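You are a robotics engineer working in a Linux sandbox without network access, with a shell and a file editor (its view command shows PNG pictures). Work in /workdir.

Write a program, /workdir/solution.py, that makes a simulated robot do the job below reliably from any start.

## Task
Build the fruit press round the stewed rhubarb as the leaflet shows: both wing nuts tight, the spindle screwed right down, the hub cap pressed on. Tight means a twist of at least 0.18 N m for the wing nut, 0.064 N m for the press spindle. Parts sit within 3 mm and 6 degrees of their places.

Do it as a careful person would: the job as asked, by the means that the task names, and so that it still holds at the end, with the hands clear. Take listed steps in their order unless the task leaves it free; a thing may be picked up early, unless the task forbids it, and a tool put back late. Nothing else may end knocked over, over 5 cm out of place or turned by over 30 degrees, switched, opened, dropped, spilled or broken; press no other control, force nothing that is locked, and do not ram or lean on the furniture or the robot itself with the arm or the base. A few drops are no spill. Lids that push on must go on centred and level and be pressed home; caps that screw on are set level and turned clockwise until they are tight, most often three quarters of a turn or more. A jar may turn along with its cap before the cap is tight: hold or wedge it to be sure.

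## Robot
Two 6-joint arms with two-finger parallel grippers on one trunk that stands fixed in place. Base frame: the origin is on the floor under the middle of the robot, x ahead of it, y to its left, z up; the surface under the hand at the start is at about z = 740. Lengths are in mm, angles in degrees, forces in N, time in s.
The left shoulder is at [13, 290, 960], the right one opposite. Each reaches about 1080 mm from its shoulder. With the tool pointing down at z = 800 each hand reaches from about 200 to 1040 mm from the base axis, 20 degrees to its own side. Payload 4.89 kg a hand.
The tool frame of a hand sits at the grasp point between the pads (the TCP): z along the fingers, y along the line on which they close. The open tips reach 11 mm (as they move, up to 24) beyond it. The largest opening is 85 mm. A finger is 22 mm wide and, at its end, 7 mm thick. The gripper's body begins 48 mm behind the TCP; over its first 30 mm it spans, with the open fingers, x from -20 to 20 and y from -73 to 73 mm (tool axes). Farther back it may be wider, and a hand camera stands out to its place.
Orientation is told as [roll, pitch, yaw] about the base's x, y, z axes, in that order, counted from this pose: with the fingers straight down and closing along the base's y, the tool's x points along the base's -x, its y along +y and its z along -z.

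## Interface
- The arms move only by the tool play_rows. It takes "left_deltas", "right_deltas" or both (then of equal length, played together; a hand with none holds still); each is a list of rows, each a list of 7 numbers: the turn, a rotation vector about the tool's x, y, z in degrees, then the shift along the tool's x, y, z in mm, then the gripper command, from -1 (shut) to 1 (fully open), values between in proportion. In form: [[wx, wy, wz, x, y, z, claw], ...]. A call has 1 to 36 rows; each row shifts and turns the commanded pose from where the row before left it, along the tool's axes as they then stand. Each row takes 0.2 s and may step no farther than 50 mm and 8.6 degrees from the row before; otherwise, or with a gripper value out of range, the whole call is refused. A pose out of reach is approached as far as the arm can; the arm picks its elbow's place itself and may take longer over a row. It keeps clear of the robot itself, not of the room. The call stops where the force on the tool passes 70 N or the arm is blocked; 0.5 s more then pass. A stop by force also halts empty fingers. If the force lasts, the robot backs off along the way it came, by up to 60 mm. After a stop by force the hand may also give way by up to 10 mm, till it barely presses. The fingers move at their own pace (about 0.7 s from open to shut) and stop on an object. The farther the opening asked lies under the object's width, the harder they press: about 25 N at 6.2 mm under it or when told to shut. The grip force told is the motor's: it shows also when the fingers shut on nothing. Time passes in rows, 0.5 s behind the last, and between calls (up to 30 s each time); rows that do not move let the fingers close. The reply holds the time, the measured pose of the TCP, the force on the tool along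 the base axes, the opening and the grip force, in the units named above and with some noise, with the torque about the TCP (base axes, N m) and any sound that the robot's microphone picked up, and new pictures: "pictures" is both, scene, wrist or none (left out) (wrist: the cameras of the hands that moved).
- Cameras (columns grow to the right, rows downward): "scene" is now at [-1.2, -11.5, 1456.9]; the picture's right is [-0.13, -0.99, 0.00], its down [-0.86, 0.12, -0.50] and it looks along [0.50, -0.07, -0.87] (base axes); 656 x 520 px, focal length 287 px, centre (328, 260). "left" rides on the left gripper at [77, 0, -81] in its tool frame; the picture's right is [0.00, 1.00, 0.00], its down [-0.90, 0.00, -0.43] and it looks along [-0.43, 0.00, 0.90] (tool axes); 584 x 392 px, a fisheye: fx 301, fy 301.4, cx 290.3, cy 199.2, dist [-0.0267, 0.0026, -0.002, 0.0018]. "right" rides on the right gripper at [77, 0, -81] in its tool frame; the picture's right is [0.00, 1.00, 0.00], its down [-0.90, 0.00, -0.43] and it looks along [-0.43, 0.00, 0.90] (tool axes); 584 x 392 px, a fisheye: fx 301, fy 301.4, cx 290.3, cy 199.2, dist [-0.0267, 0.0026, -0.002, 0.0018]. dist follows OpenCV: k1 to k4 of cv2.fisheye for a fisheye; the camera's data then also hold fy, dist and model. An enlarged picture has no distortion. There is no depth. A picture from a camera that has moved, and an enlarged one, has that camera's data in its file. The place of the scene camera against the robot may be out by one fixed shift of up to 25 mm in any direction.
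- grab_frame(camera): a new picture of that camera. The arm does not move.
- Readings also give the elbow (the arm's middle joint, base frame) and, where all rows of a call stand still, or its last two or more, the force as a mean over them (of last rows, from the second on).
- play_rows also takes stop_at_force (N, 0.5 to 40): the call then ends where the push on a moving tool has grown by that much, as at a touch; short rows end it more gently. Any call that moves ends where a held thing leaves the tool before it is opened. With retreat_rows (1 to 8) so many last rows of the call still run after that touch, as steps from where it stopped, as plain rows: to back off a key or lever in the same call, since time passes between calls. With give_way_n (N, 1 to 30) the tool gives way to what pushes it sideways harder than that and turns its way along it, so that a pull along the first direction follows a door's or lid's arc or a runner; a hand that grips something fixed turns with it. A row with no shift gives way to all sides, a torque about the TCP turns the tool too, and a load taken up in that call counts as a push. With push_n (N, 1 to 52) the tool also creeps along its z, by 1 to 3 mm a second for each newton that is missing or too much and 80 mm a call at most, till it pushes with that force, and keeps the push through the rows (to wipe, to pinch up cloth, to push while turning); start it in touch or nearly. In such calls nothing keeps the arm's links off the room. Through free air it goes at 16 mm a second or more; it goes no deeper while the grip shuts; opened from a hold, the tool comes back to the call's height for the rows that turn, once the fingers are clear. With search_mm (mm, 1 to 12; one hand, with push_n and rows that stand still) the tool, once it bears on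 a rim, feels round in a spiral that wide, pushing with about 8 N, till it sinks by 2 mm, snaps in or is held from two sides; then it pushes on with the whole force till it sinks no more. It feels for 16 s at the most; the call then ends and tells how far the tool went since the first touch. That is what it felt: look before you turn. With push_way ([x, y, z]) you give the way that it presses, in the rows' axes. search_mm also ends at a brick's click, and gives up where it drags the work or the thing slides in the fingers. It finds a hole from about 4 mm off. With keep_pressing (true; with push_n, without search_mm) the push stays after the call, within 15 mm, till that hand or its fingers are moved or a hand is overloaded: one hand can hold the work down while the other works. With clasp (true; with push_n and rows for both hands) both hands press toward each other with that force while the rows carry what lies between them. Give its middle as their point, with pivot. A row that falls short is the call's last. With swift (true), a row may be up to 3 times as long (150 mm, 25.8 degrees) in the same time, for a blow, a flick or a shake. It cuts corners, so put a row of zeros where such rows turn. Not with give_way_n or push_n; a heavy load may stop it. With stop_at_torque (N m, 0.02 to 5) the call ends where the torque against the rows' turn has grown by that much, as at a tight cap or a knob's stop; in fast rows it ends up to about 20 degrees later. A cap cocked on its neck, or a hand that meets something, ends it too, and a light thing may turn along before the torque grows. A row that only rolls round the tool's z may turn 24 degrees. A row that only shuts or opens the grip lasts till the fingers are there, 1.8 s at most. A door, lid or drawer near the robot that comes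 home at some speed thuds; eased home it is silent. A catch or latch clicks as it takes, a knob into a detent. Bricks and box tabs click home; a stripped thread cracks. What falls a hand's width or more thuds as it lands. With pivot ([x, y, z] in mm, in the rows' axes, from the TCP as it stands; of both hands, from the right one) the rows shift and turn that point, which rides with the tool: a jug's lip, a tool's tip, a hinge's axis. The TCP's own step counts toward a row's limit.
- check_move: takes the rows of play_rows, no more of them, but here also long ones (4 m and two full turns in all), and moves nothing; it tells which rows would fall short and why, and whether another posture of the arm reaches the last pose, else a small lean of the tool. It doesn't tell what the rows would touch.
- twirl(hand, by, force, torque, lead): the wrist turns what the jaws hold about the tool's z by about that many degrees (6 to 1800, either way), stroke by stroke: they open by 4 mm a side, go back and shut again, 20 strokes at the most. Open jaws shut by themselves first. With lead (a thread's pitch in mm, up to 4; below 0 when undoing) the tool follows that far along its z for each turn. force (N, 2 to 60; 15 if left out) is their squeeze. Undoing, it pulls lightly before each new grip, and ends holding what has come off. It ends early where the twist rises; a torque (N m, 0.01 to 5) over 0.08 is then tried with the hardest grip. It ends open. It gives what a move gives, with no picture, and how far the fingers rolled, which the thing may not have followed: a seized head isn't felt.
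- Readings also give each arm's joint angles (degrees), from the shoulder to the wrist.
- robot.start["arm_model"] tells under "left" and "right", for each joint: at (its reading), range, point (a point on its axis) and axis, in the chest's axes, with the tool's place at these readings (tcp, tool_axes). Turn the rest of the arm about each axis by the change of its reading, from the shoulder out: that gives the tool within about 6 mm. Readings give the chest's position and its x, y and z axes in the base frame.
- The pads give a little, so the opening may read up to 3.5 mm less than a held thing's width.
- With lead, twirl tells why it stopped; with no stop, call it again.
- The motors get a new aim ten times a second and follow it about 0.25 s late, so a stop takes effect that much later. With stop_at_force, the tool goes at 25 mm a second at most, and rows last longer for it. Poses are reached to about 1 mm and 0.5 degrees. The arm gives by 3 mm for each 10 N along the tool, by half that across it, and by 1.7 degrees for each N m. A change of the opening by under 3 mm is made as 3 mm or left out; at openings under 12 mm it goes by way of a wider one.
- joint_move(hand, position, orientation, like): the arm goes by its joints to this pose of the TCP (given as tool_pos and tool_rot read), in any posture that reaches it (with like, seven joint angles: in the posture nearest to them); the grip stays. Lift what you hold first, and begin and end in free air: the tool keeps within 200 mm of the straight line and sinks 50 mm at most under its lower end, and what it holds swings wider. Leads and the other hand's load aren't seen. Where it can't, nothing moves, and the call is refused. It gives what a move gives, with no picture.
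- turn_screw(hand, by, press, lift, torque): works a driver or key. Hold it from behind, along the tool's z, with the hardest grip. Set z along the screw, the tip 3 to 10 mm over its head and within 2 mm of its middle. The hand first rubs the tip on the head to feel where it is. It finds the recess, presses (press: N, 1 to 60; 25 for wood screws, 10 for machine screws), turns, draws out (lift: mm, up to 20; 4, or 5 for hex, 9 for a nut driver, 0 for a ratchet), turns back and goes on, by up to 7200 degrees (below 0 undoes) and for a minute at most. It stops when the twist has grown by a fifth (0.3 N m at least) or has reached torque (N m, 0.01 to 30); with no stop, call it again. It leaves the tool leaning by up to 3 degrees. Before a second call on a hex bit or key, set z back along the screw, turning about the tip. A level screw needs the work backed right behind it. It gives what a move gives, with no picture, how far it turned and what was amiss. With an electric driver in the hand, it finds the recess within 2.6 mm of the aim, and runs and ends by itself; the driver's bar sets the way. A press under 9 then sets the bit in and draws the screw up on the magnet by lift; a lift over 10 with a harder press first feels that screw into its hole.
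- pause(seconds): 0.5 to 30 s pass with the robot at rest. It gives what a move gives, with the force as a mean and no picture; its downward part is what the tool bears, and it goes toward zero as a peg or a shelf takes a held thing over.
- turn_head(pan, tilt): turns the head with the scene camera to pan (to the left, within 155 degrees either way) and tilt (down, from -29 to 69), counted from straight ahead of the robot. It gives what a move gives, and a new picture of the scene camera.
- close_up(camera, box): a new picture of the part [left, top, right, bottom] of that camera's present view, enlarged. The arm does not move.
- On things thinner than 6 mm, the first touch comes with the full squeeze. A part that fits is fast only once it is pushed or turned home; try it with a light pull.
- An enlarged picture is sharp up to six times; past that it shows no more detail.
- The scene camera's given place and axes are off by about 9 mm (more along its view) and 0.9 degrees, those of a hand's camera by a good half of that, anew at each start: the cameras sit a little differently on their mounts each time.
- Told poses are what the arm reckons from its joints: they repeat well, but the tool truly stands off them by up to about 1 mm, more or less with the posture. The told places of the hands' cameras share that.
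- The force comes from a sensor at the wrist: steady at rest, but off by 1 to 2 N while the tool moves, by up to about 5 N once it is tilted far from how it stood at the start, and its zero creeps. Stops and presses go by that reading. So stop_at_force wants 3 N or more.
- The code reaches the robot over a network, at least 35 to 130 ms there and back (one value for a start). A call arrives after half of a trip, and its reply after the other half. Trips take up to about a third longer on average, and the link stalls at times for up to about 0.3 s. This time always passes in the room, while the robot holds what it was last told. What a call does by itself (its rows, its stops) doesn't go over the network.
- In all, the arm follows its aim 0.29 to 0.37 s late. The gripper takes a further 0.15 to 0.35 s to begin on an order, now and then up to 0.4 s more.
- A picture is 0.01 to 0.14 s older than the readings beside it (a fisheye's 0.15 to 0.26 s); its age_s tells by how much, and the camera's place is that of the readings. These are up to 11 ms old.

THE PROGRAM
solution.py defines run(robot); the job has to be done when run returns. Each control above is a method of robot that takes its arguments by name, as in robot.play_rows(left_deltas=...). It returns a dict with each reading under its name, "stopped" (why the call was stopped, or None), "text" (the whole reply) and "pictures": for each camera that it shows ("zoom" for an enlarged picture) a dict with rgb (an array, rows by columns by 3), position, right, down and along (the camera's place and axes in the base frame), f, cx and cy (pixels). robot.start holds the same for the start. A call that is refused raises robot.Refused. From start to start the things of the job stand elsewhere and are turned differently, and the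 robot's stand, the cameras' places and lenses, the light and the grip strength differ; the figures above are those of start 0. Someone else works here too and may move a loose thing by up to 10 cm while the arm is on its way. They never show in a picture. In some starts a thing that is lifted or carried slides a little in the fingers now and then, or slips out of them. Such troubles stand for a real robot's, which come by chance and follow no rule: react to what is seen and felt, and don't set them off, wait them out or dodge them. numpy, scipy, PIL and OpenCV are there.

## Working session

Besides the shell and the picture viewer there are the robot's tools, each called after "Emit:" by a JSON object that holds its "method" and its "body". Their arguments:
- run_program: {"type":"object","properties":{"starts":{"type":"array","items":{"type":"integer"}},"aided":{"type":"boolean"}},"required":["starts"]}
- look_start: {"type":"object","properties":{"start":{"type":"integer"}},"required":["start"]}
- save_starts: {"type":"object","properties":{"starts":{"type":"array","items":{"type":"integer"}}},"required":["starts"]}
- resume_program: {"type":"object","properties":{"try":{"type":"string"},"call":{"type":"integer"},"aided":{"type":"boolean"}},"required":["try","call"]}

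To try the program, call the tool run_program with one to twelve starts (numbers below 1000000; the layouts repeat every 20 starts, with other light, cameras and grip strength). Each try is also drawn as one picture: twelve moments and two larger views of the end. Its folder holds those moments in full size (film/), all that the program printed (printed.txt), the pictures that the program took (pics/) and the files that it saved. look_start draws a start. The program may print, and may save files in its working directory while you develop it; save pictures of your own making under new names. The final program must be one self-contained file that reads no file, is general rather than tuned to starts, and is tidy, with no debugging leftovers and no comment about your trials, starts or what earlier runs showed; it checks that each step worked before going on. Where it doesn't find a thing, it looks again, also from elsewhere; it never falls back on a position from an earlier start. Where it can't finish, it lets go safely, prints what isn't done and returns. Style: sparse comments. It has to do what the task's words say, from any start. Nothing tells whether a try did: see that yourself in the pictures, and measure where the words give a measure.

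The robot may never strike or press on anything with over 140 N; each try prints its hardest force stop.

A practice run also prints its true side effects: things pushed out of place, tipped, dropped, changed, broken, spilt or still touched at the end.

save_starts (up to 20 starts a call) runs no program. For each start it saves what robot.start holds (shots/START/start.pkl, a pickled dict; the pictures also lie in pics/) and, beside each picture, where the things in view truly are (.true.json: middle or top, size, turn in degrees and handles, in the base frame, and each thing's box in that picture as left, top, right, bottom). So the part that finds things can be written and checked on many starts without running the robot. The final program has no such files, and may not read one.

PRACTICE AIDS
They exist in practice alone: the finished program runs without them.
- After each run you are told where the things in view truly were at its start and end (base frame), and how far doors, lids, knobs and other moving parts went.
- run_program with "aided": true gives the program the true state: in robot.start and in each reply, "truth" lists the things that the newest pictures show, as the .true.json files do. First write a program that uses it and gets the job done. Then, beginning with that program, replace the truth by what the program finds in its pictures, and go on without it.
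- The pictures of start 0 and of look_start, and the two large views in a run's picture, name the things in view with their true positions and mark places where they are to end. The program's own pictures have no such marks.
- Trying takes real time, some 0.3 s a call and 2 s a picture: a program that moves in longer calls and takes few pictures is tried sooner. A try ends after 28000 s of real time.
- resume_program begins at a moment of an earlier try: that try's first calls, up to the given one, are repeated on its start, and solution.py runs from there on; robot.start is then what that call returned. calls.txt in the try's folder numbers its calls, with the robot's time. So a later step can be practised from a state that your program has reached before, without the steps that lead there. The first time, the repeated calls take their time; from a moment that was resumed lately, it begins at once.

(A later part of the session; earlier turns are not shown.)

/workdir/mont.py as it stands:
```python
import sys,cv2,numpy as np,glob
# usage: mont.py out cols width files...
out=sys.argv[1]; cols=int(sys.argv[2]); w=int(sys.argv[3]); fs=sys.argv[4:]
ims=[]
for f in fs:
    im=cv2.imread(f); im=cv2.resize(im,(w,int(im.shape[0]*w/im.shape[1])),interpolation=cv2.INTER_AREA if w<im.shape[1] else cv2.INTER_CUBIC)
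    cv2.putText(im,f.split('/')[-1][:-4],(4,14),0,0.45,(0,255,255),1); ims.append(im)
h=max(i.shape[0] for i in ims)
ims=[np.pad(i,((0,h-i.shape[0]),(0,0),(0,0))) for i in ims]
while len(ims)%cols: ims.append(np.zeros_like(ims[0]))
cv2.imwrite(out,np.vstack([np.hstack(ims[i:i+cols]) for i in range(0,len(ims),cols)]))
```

View /workdir/pics/a.png

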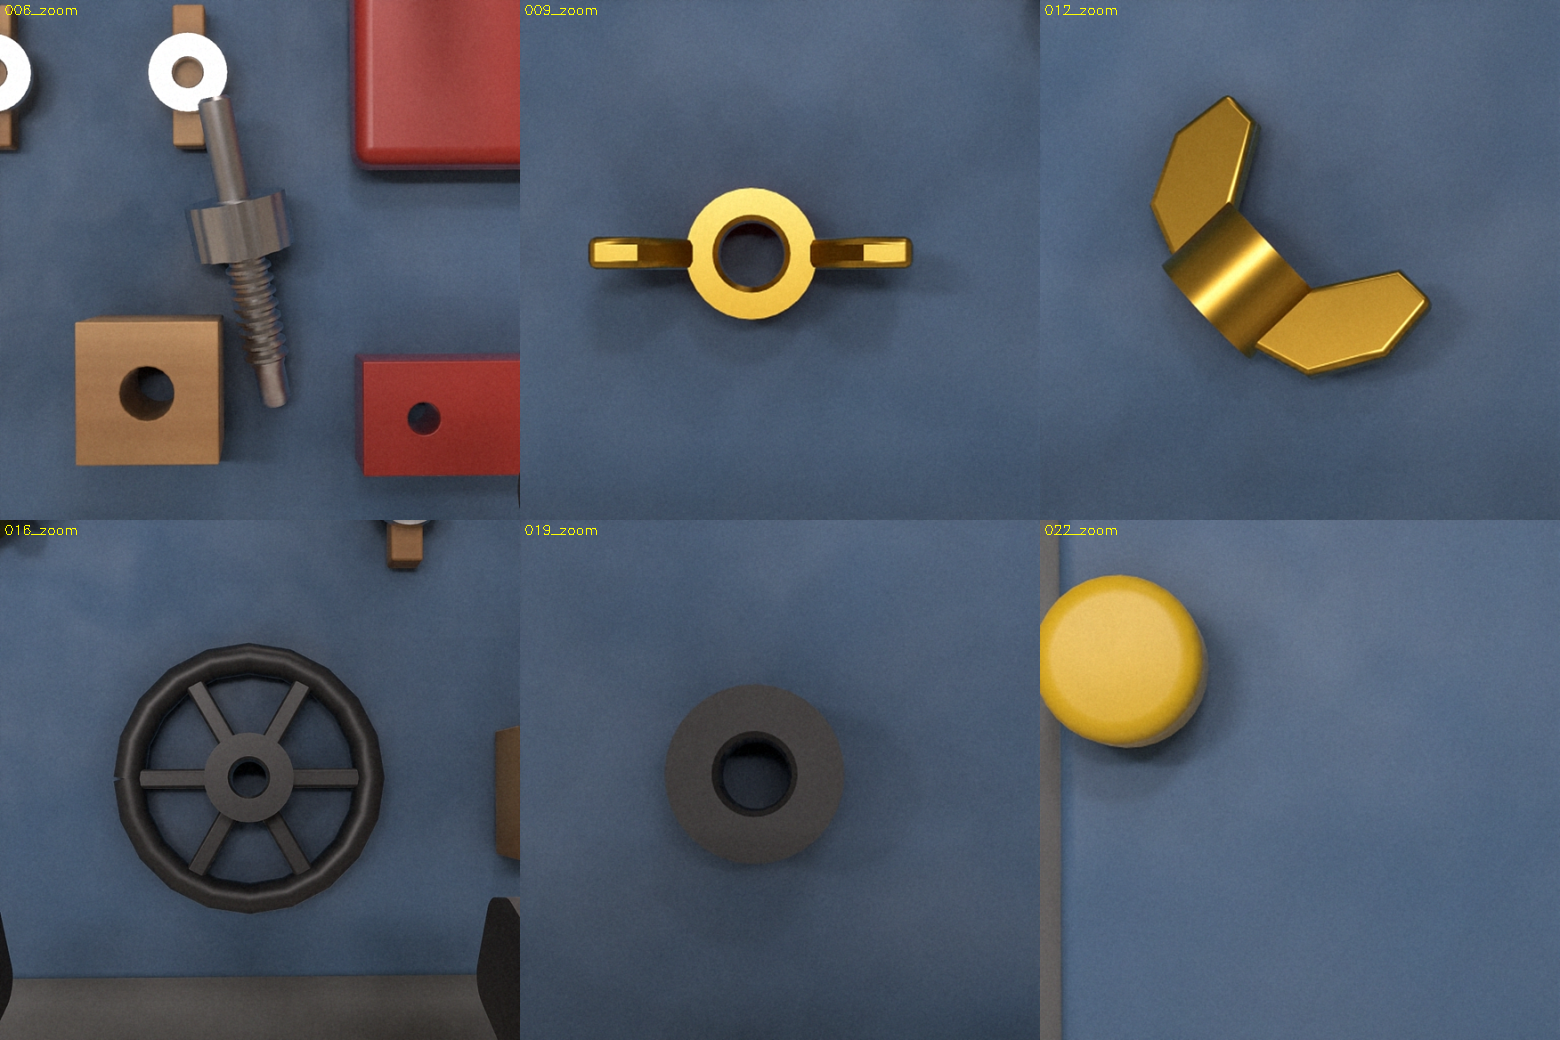

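```bash
cd /workdir
cat > src/explib.py <<'EOF'
import numpy as np, pickle, time
from scipy.spatial.transform import Rotation as Rot
R0=np.diag([-1.,1,-1])
def rpy2R(r): return Rot.from_euler('xyz',r,degrees=True).as_matrix()@R0
def Rz(a): return Rot.from_euler('z',a,degrees=True).as_matrix()
def Ry(a): return Rot.from_euler('y',a,degrees=True).as_matrix()
def Rx(a): return Rot.from_euler('x',a,degrees=True).as_matrix()
LOG=open('log.txt','w')
def log(*a): print(*a,file=LOG,flush=True)
class X:
    def __init__(s,robot):
        s.r=robot; s.last=robot.start; s.g={h:min(1,s.last[h+'_finger_gap']/42.5-1) for h in('left','right')}; s.n=0; s.shots=[]
    def pose(s,h): return np.array(s.last[h+'_tool_pos']), rpy2R(s.last[h+'_tool_rot'])
    def show(s,h,tag=''):
        r=s.last
        log(tag,r['time'],r[h+'_tool_pos'],r[h+'_tool_rot'],'F',r[h+'_ft_force'],'T',r[h+'_torque'],'gap',r[h+'_finger_gap'],r[h+'_gripper_force'],r['stopped'],s.extra())
    def extra(s):
        return [l for l in s.last['text'].split('\n') if not l.startswith(('time','left_','right_','chest','head pan','left joints','right joints'))]
    def rows(s,h,rows,**kw):
        s.last=s.r.play_rows(**{h+'_deltas':[[float(x) for x in r] for r in rows]},**kw); return s.last
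    def move(s,h,p,R=None,g=None,step=45,ang=8,settle=3,**kw):
        p0,Ra=s.pose(h); p=np.array(p,float)
        if R is None: R=Ra
        if g is not None: s.g[h]=g/42.5-1
        rv=Rot.from_matrix(Ra.T@R).as_rotvec(degrees=True)
        n=int(max(1,np.ceil(np.linalg.norm(p-p0)/step),np.ceil(np.linalg.norm(rv)/ang)))
        rows=[]
        for i in range(n):
            Ri=Ra@Rot.from_rotvec(rv*i/n,degrees=True).as_matrix()
            rows.append(list(rv/n)+list(Ri.T@(p-p0)/n)+[s.g[h]])
        rows+=[[0]*6+[s.g[h]]]*settle
        for k in range(0,len(rows),36):
            s.rows(h,rows[k:k+36],**kw)
            if s.last['stopped']: break
        return s.last
    def rel(s,h,d,**kw): return s.move(h,s.pose(h)[0]+d,**kw)
    def grip(s,h,mm):
        s.g[h]=max(-1,min(1,mm/42.5-1))
        return s.rows(h,[[0,0,0,0,0,0,s.g[h]]])
    def pic(s,h,tag=''):
        r=s.r.grab_frame(camera=h); c=r['pictures'][h]; s.keep(h,r,c,tag); return c
    def keep(s,h,r,c,tag):
        s.shots.append(dict(c,tag=tag,hand=h,read={k:v for k,v in r.items() if k not in('pictures','text')}))
    def save(s): pickle.dump(s.shots,open('shots.pkl','wb'))
    def zoom(s,h,P,size,tag=''):
        p,R=s.pose(h); v=np.array([[0,1,0],[-.9024,0,-.4307],[-.4307,0,.9024]])@(R.T@(np.array(P,float)-p)-[76,0,-81])
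        th=np.arctan2(np.hypot(v[0],v[1]),v[2]); u=301*th*v[:2]/max(1e-9,np.hypot(v[0],v[1]))+[290,199]
        w=size/np.linalg.norm(v)*301/2
        r=s.r.close_up(camera=h,box=[float(max(0,u[0]-w)),float(max(0,u[1]-w)),float(min(584,u[0]+w)),float(min(392,u[1]+w))])
        c=r['pictures']['zoom']; s.keep(h,r,c,tag); return c
    def lookat(s,h,P,dist,yaw=0,tilt=0):
        R=Rz(yaw)@Ry(25.5-tilt)@R0
        along=R@np.array([-0.4307,0,0.9024]); c=np.array(P,float)-along*dist
        p=c-R@np.array([76,0,-81.]); p0,_=s.pose(h)
        s.move(h,p,R); s.show(h,'look %s'%np.round(p,1))
EOF
cat src/explib.py > solution.py; cat >> solution.py <<'EOF'
def run(robot):
    x=X(robot)
    h='left'
    x.move(h,[450,300,1050])
    def views(h,tag,P,size,vs):
        for d,yaw,tilt in vs:
            x.lookat(h,P,d,yaw,tilt); x.zoom(h,P,size,tag)
    views(h,'board',[305,299,764],125,[(230,0,0),(250,0,45),(250,-80,45),(250,70,40)])
    views(h,'pan',[315,165,761],175,[(300,0,0),(300,0,40),(300,-70,40)])
    views(h,'basket',[491,153,790],150,[(300,-30,0),(300,-20,50),(300,-80,45)])
    x.move(h,[400,350,1050],R0)
    h='right'
    x.move(h,[400,-200,1100],R0)
    views(h,'base',[355,-60,800],300,[(400,0,0),(400,0,45),(400,50,40)])
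    views(h,'stud',[355,-160,900],80,[(220,0,0),(220,0,60),(220,80,60)])
    views(h,'post',[355,-160,835],190,[(300,80,55)])
    x.move(h,[450,-300,1050],R0)
    views(h,'beam',[500,-60,769],60,[(300,0,0),(300,80,20)])
    views(h,'stand',[490,-240,769],110,[(250,0,0),(250,60,45),(250,0,45)])
    views(h,'washer',[395,-290,758],60,[(200,0,0),(200,80,45),(200,-60,45)])
    views(h,'wheel',[485,-340,759],110,[(250,0,55),(250,80,40)])
    views(h,'cap',[472,-457,759],45,[(200,0,0),(220,0,55),(200,80,45)])
    views(h,'nut',[400,-425,759],60,[(220,0,55),(200,80,45),(200,-80,45)])
    views(h,'collar',[295,-430,759],50,[(220,80,55),(200,0,0)])
    views(h,'pad',[254,-248,759],80,[(220,0,0),(220,0,45)])
    x.move(h,[450,-250,1150],R0)
    x.move('left',[470,100,1100],Rz(-90)@Ry(-64.5)@R0)
    x.show('left')
    for yaw in (0,90):
        x.move(h,[470,-250,1150],Rz(yaw)@R0)
        for g in (85,42,0):
            x.grip(h,g); x.rows(h,[[0]*6+[x.g[h]]]*3); x.show(h)
            x.zoom('left',[470,-250,1210],230,'gripper')
            if yaw==0: x.pic(h,'fingers')
    x.save()
EOF
```

```text
(no output)
```

Emit:
{"method": "run_program", "body": {"starts": [0]}}

```text
start 0: the program ran to its end; ended at 149 s after 103 calls; force stops 0; side effects: none; picture: runs/006_start0/film.png
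truly, at the start (base frame, mm): juice pan middle [315.0, 165.0, 761.0], turned -90.0 degrees; press basket middle [491.0, 153.0, 786.0], turned -136.0 degrees; half-round board middle [305.0, 299.0, 764.0], turned 0.0 degrees; pressing block middle [375.0, -501.0, 755.0], turned -51.0 degrees; spacer collar middle [242.0, -468.0, 761.0], turned -32.0 degrees; thick washer middle [395.0, -230.0, 758.0], turned -90.0 degrees; half-round board middle [503.0, 315.0, 764.0], turned -82.0 degrees; pressing block middle [226.0, -369.0, 759.0], turned 177.0 degrees; spacer collar middle [295.0, -430.0, 761.0], turned 123.0 degrees; thick washer middle [395.0, -290.0, 758.0], turned -90.0 degrees; pressure pad middle [254.0, -248.0, 756.0], turned 121.0 degrees; cross beam middle [500.0, -60.0, 759.0], turned -90.0 degrees; hand wheel middle [485.0, -340.0, 759.0], turned -90.0 degrees; wing nut middle [361.0, -373.0, 757.0], turned -136.0 degrees; wing nut middle [400.0, -425.0, 760.0], turned -90.0 degrees; press spindle middle [452.0, -212.0, 763.0], turned 49.0 degrees
truly, at the end (base frame, mm): juice pan middle [315.0, 165.0, 761.0], turned -90.0 degrees; press basket middle [491.0, 153.0, 786.0], turned -136.0 degrees; half-round board middle [305.0, 299.0, 764.0], turned 0.0 degrees; pressing block middle [375.0, -501.0, 755.0], turned -51.0 degrees; spacer collar middle [242.0, -468.0, 761.0], turned -32.0 degrees; thick washer middle [395.0, -230.0, 758.0], turned -90.0 degrees; half-round board middle [503.0, 315.0, 764.0], turned -82.0 degrees; pressing block middle [226.0, -369.0, 759.0], turned 177.0 degrees; spacer collar middle [295.0, -430.0, 761.0], turned 123.0 degrees; thick washer middle [395.0, -290.0, 758.0], turned -90.0 degrees; pressure pad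 middle [254.0, -248.0, 756.0], turned 121.0 degrees; cross beam middle [500.0, -60.0, 759.0], turned -90.0 degrees; hand wheel middle [485.0, -340.0, 759.0], turned -90.0 degrees; wing nut middle [361.0, -373.0, 757.0], turned -136.0 degrees; wing nut middle [400.0, -425.0, 760.0], turned -90.0 degrees; press spindle middle [452.0, -212.0, 763.0], turned 49.0 degrees
```

```bash
cd /workdir; d=$(ls -d runs/* | tail -1); echo $d; cut -c1-170 $d/log.txt | head -24; grep -v 'None \[\]' $d/log.txt | cut -c1-400; ls $d;  python3 mont.py pics/a.png 4 390 $(ls $d/pics/*zoom.png | head -16)
```

```text
runs/006_start0
look [338.7 299.  888.2] 5.0 [338.7, 298.6, 888.0] [-0.1, 25.5, 0.0] F [0.0, 0.4, 0.0] T [-0.04, 0.01, 0.01] gap 85.3 0.1 None []
look [226.9 299.  889.7] 6.9 [262.1, 299.2, 889.0] [0.1, -5.6, 0.1] F [0.7, -0.4, -0.4] T [0.06, 0.09, 0.01] gap 85.3 0.1 None ["left hand out of reach, approached as far
look [291.4 375.9 889.7] 8.0 [262.4, 299.9, 889.0] [0.1, -5.5, -0.4] F [0.3, -0.2, -0.3] T [0.02, 0.04, 0.0] gap 85.3 0.0 None ["left hand out of reach, approached as far
look [282.1 236.2 896.1] 11.4 [281.6, 236.2, 896.2] [-0.1, -14.5, 70.0] F [0.4, -0.1, 0.4] T [-0.02, 0.08, 0.0] gap 85.3 0.1 None []
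look [348.7 165.  955.1] 14.9 [347.9, 164.9, 955.1] [0.0, 25.7, 0.0] F [0.4, 1.0, -0.3] T [-0.12, 0.09, 0.02] gap 85.3 0.0 None []
look [216.  165.  931.4] 17.6 [216.9, 164.7, 930.8] [-0.1, -14.5, 0.0] F [0.5, -0.6, -0.3] T [0.05, 0.06, 0.03] gap 85.3 0.1 None []
look [281.1 258.  931.4] 20.9 [280.9, 258.4, 931.7] [0.0, -14.8, -69.9] F [0.2, -0.3, 0.0] T [0.03, 0.02, 0.01] gap 85.3 0.0 None []
look [520.1 136.2 984.1] 24.1 [519.9, 135.3, 983.2] [0.6, 25.7, -29.9] F [0.4, -0.1, -0.7] T [0.04, 0.11, -0.04] gap 85.3 0.0 None []
look [371.6 196.5 940.6] 27.0 [370.8, 195.7, 941.1] [-0.5, -24.7, -19.9] F [0.4, 0.1, 0.1] T [-0.03, 0.06, 0.01] gap 85.3 0.0 None []
look [471.3 264.8 951.1] 30.1 [471.8, 264.7, 950.8] [0.0, -19.3, -80.0] F [0.1, -0.1, 0.2] T [0.01, 0.0, 0.01] gap 85.3 0.0 None []
look [ 388.6  -60.  1094.1] 38.7 [388.0, -59.5, 1094.3] [-0.2, 25.2, 0.0] F [-0.4, 1.3, -0.9] T [-0.17, 0.0, 0.08] gap 85.3 0.1 None []
look [ 170.8  -60.  1031.8] 41.4 [171.6, -59.4, 1033.1] [0.3, -19.3, 0.0] F [0.8, -0.5, -0.1] T [0.07, 0.1, 0.04] gap 85.3 0.0 None []
look [ 250.  -185.1 1046.9] 44.3 [248.8, -185.1, 1046.5] [0.0, -14.4, 49.9] F [0.2, -0.1, 0.1] T [0.04, 0.01, 0.0] gap 85.3 0.1 None []
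look [ 388.7 -160.  1014.2] 47.4 [389.8, -160.9, 1014.2] [0.1, 25.5, 0.0] F [-0.7, 1.2, -0.9] T [-0.16, -0.05, 0.07] gap 85.3 0.1 None []
look [ 273.  -160.   986.2] 50.5 [272.8, -159.9, 986.4] [-0.1, -34.4, -0.1] F [1.7, -1.7, 0.1] T [0.22, 0.2, 0.15] gap 85.3 0.1 None []
look [ 340.8 -240.8  986.2] 54.2 [341.2, -239.9, 986.2] [-0.1, -34.5, 80.1] F [-0.3, -0.1, -0.6] T [0.07, -0.05, -0.03] gap 85.3 0.0 None []
look [ 330.7 -297.6  973.9] 56.1 [330.3, -298.5, 974.4] [0.1, -29.7, 79.9] F [-0.2, 0.1, -0.6] T [0.05, -0.05, -0.04] gap 85.3 0.0 None []
look [533.7 -60.  963.1] 62.3 [532.9, -58.9, 963.0] [0.1, 25.6, 0.1] F [-1.1, 0.9, -1.0] T [-0.11, -0.1, 0.06] gap 85.3 0.1 None []
look [494.  -94.3 962.9] 66.0 [494.9, -94.9, 963.0] [-0.1, 5.6, 79.9] F [0.0, 0.1, -0.2] T [-0.02, 0.01, -0.01] gap 85.3 0.0 None []
look [ 523.7 -240.   913.2] 69.7 [523.6, -239.7, 912.7] [-0.2, 25.7, 0.0] F [-0.5, 1.2, -0.7] T [-0.18, -0.04, 0.1] gap 85.3 0.0 None []
look [ 450.9 -307.7  894.7] 73.3 [451.0, -307.1, 894.9] [-0.3, -19.6, 60.0] F [-0.5, -0.8, -0.1] T [0.14, -0.09, -0.02] gap 85.3 0.0 None []
look [ 411.9 -240.   894.7] 76.4 [411.9, -240.6, 895.1] [0.3, -19.5, 0.1] F [1.0, -1.9, -0.3] T [0.28, 0.11, 0.08] gap 85.3 0.0 None []
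look [ 428.7 -290.   852.2] 79.1 [427.9, -289.5, 852.5] [0.0, 25.6, -0.3] F [-1.0, 1.2, -0.5] T [-0.15, -0.11, 0.08] gap 85.3 0.0 None []
look [ 387.6 -332.1  848.4] 83.0 [387.5, -332.1, 848.1] [0.2, -19.5, 79.8] F [-0.1, 0.1, -0.1] T [0.0, -0.02, -0.03] gap 85.3 0.1 None []
look [226.9 299.  889.7] 6.9 [262.1, 299.2, 889.0] [0.1, -5.6, 0.1] F [0.7, -0.4, -0.4] T [0.06, 0.09, 0.01] gap 85.3 0.1 None ["left hand out of reach, approached as far as the arm can: row 5 (row 5: the arm would meet the robot's body; short by 16.0 mm and 7.0 degrees)"]
look [291.4 375.9 889.7] 8.0 [262.4, 299.9, 889.0] [0.1, -5.5, -0.4] F [0.3, -0.2, -0.3] T [0.02, 0.04, 0.0] gap 85.3 0.0 None ["left hand out of reach, approached as far as the arm can: row 1 (row 1: the arm would meet the robot's body; short by 7.0 mm and 7.0 degrees)"]
look [ 386.2 -340.   869.3] 90.4 [382.6, -313.4, 862.8] [1.1, -26.4, -18.6] F [1.2, -1.2, -0.2] T [0.16, 0.15, 0.05] gap 85.3 0.1 None ["right hand out of reach, approached as far as the arm can: row 6 (row 6: the arm would meet the robot's body; short by 5.0 mm and 3.0 degrees)"]
look [ 473.4 -405.9  891.1] 91.5 [384.1, -315.0, 862.9] [1.1, -26.4, -16.7] F [1.2, -1.4, 0.2] T [0.19, 0.17, 0.06] gap 85.3 0.2 None ["right hand out of reach, approached as far as the arm can: row 1 (row 1: the arm would meet the robot's body; short by 8.0 mm and 6.0 degrees)"]
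look [ 397.8 -457.   852.1] 96.7 [411.0, -456.9, 852.4] [-0.1, -23.2, 0.0] F [1.6, -0.9, 0.0] T [0.14, 0.21, 0.06] gap 85.3 0.1 None ["right hand out of reach, approached as far as the arm can: row 7 (row 7: the arm would meet the robot's body; short by 12.0 mm and 6.0 degrees)"]
look [ 325.8 -425.   852.1] 102.7 [383.8, -456.6, 850.9] [-2.0, -25.3, 34.4] F [0.8, -1.4, 0.5] T [0.19, 0.13, 0.1] gap 85.3 0.1 None ["right hand out of reach, approached as far as the arm can: row 7 (row 7: the arm would meet the robot's body; short by 9.0 mm and 5.0 degrees)"]
look [ 392.6 -382.9  849.4] 108.4 [393.1, -429.1, 849.3] [0.2, -19.6, 8.4] F [0.5, -1.0, 0.0] T [0.14, 0.03, 0.07] gap 85.3 0.0 None ["right hand out of reach, approached as far as the arm can: row 10 (row 10: the arm would meet the robot's body; short by 2.0 mm and 5.0 degrees)"]
look [ 282.1 -503.1  852.1] 109.5 [393.0, -429.2, 848.9] [0.2, -19.6, 8.4] F [0.3, -1.1, 0.2] T [0.15, 0.03, 0.05] gap 85.3 0.1 None ["right hand out of reach, approached as far as the arm can: row 1 (row 1: the arm would meet the robot's body; short by 13.0 mm and 7.0 degrees)"]
look [ 197.1 -248.   863.5] 116.6 [223.0, -248.1, 866.4] [0.0, -6.5, -0.1] F [-0.2, -0.1, -0.1] T [0.02, -0.04, 0.01] gap 85.3 0.2 None ["right hand out of reach, approached as far as the arm can: row 5 (row 5: the arm would meet the robot's body; short by 11.0 mm and 6.0 degrees)"]
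calls.txt
film
film.png
log.txt
pics
printed.txt
shots.pkl
solution.py
```

View /workdir/pics/a.png

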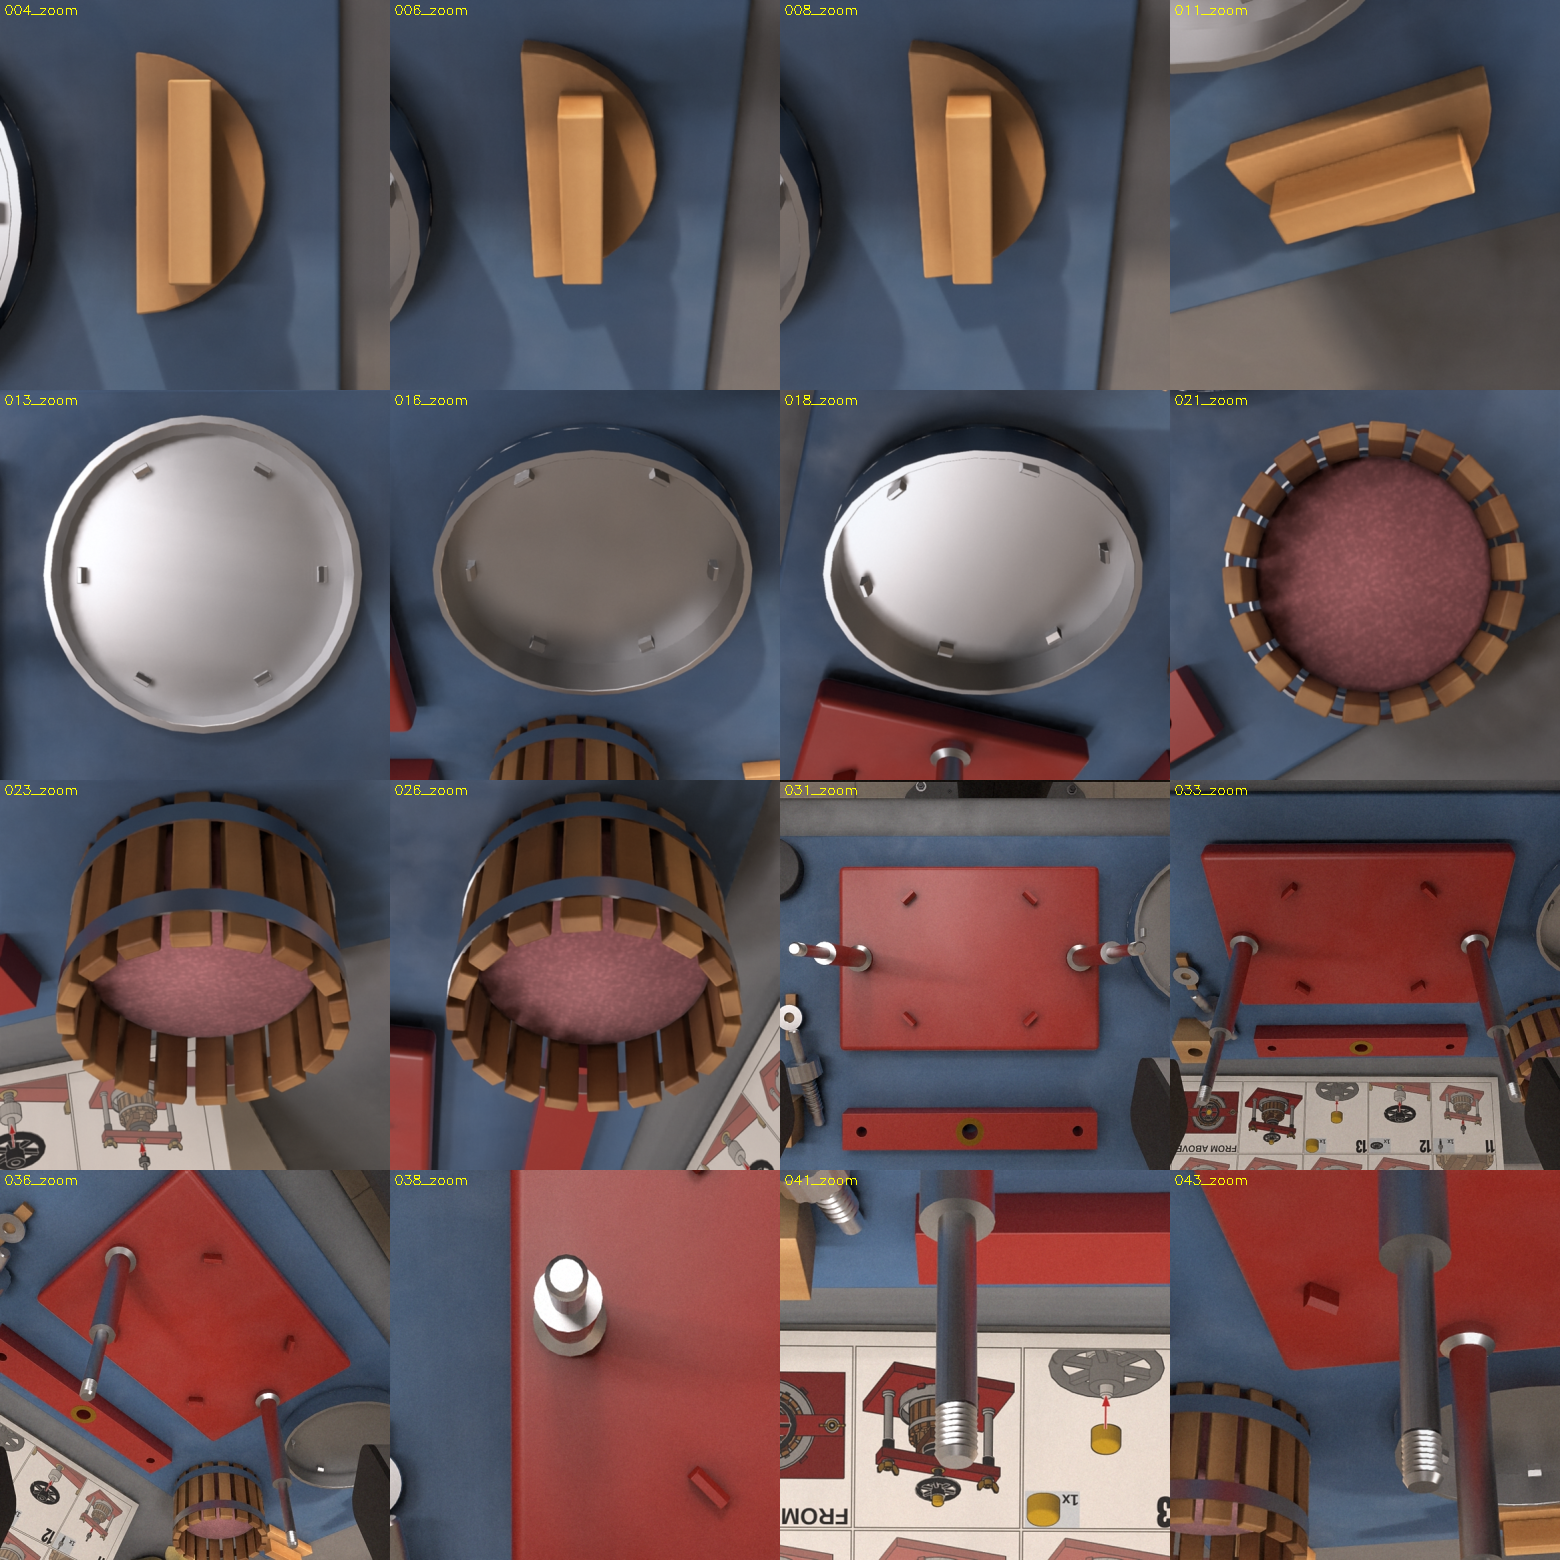

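```bash
cd /workdir; d=runs/006_start0; python3 mont.py pics/a.png 5 310 $(ls $d/pics/*zoom.png | sed -n '17,37p' | sed '9d'); python3 mont.py pics/b.png 3 480 $(ls $d/pics/*zoom.png | tail -6); python3 mont.py pics/c.png 3 480 $(ls $d/pics/*right.png | tail -3); python3 -c "
import cv2,numpy as np
cv2.imwrite('pics/b.png',np.vstack([cv2.imread('pics/b.png'),cv2.imread('pics/c.png')]))"
```

```text
(no output)
```

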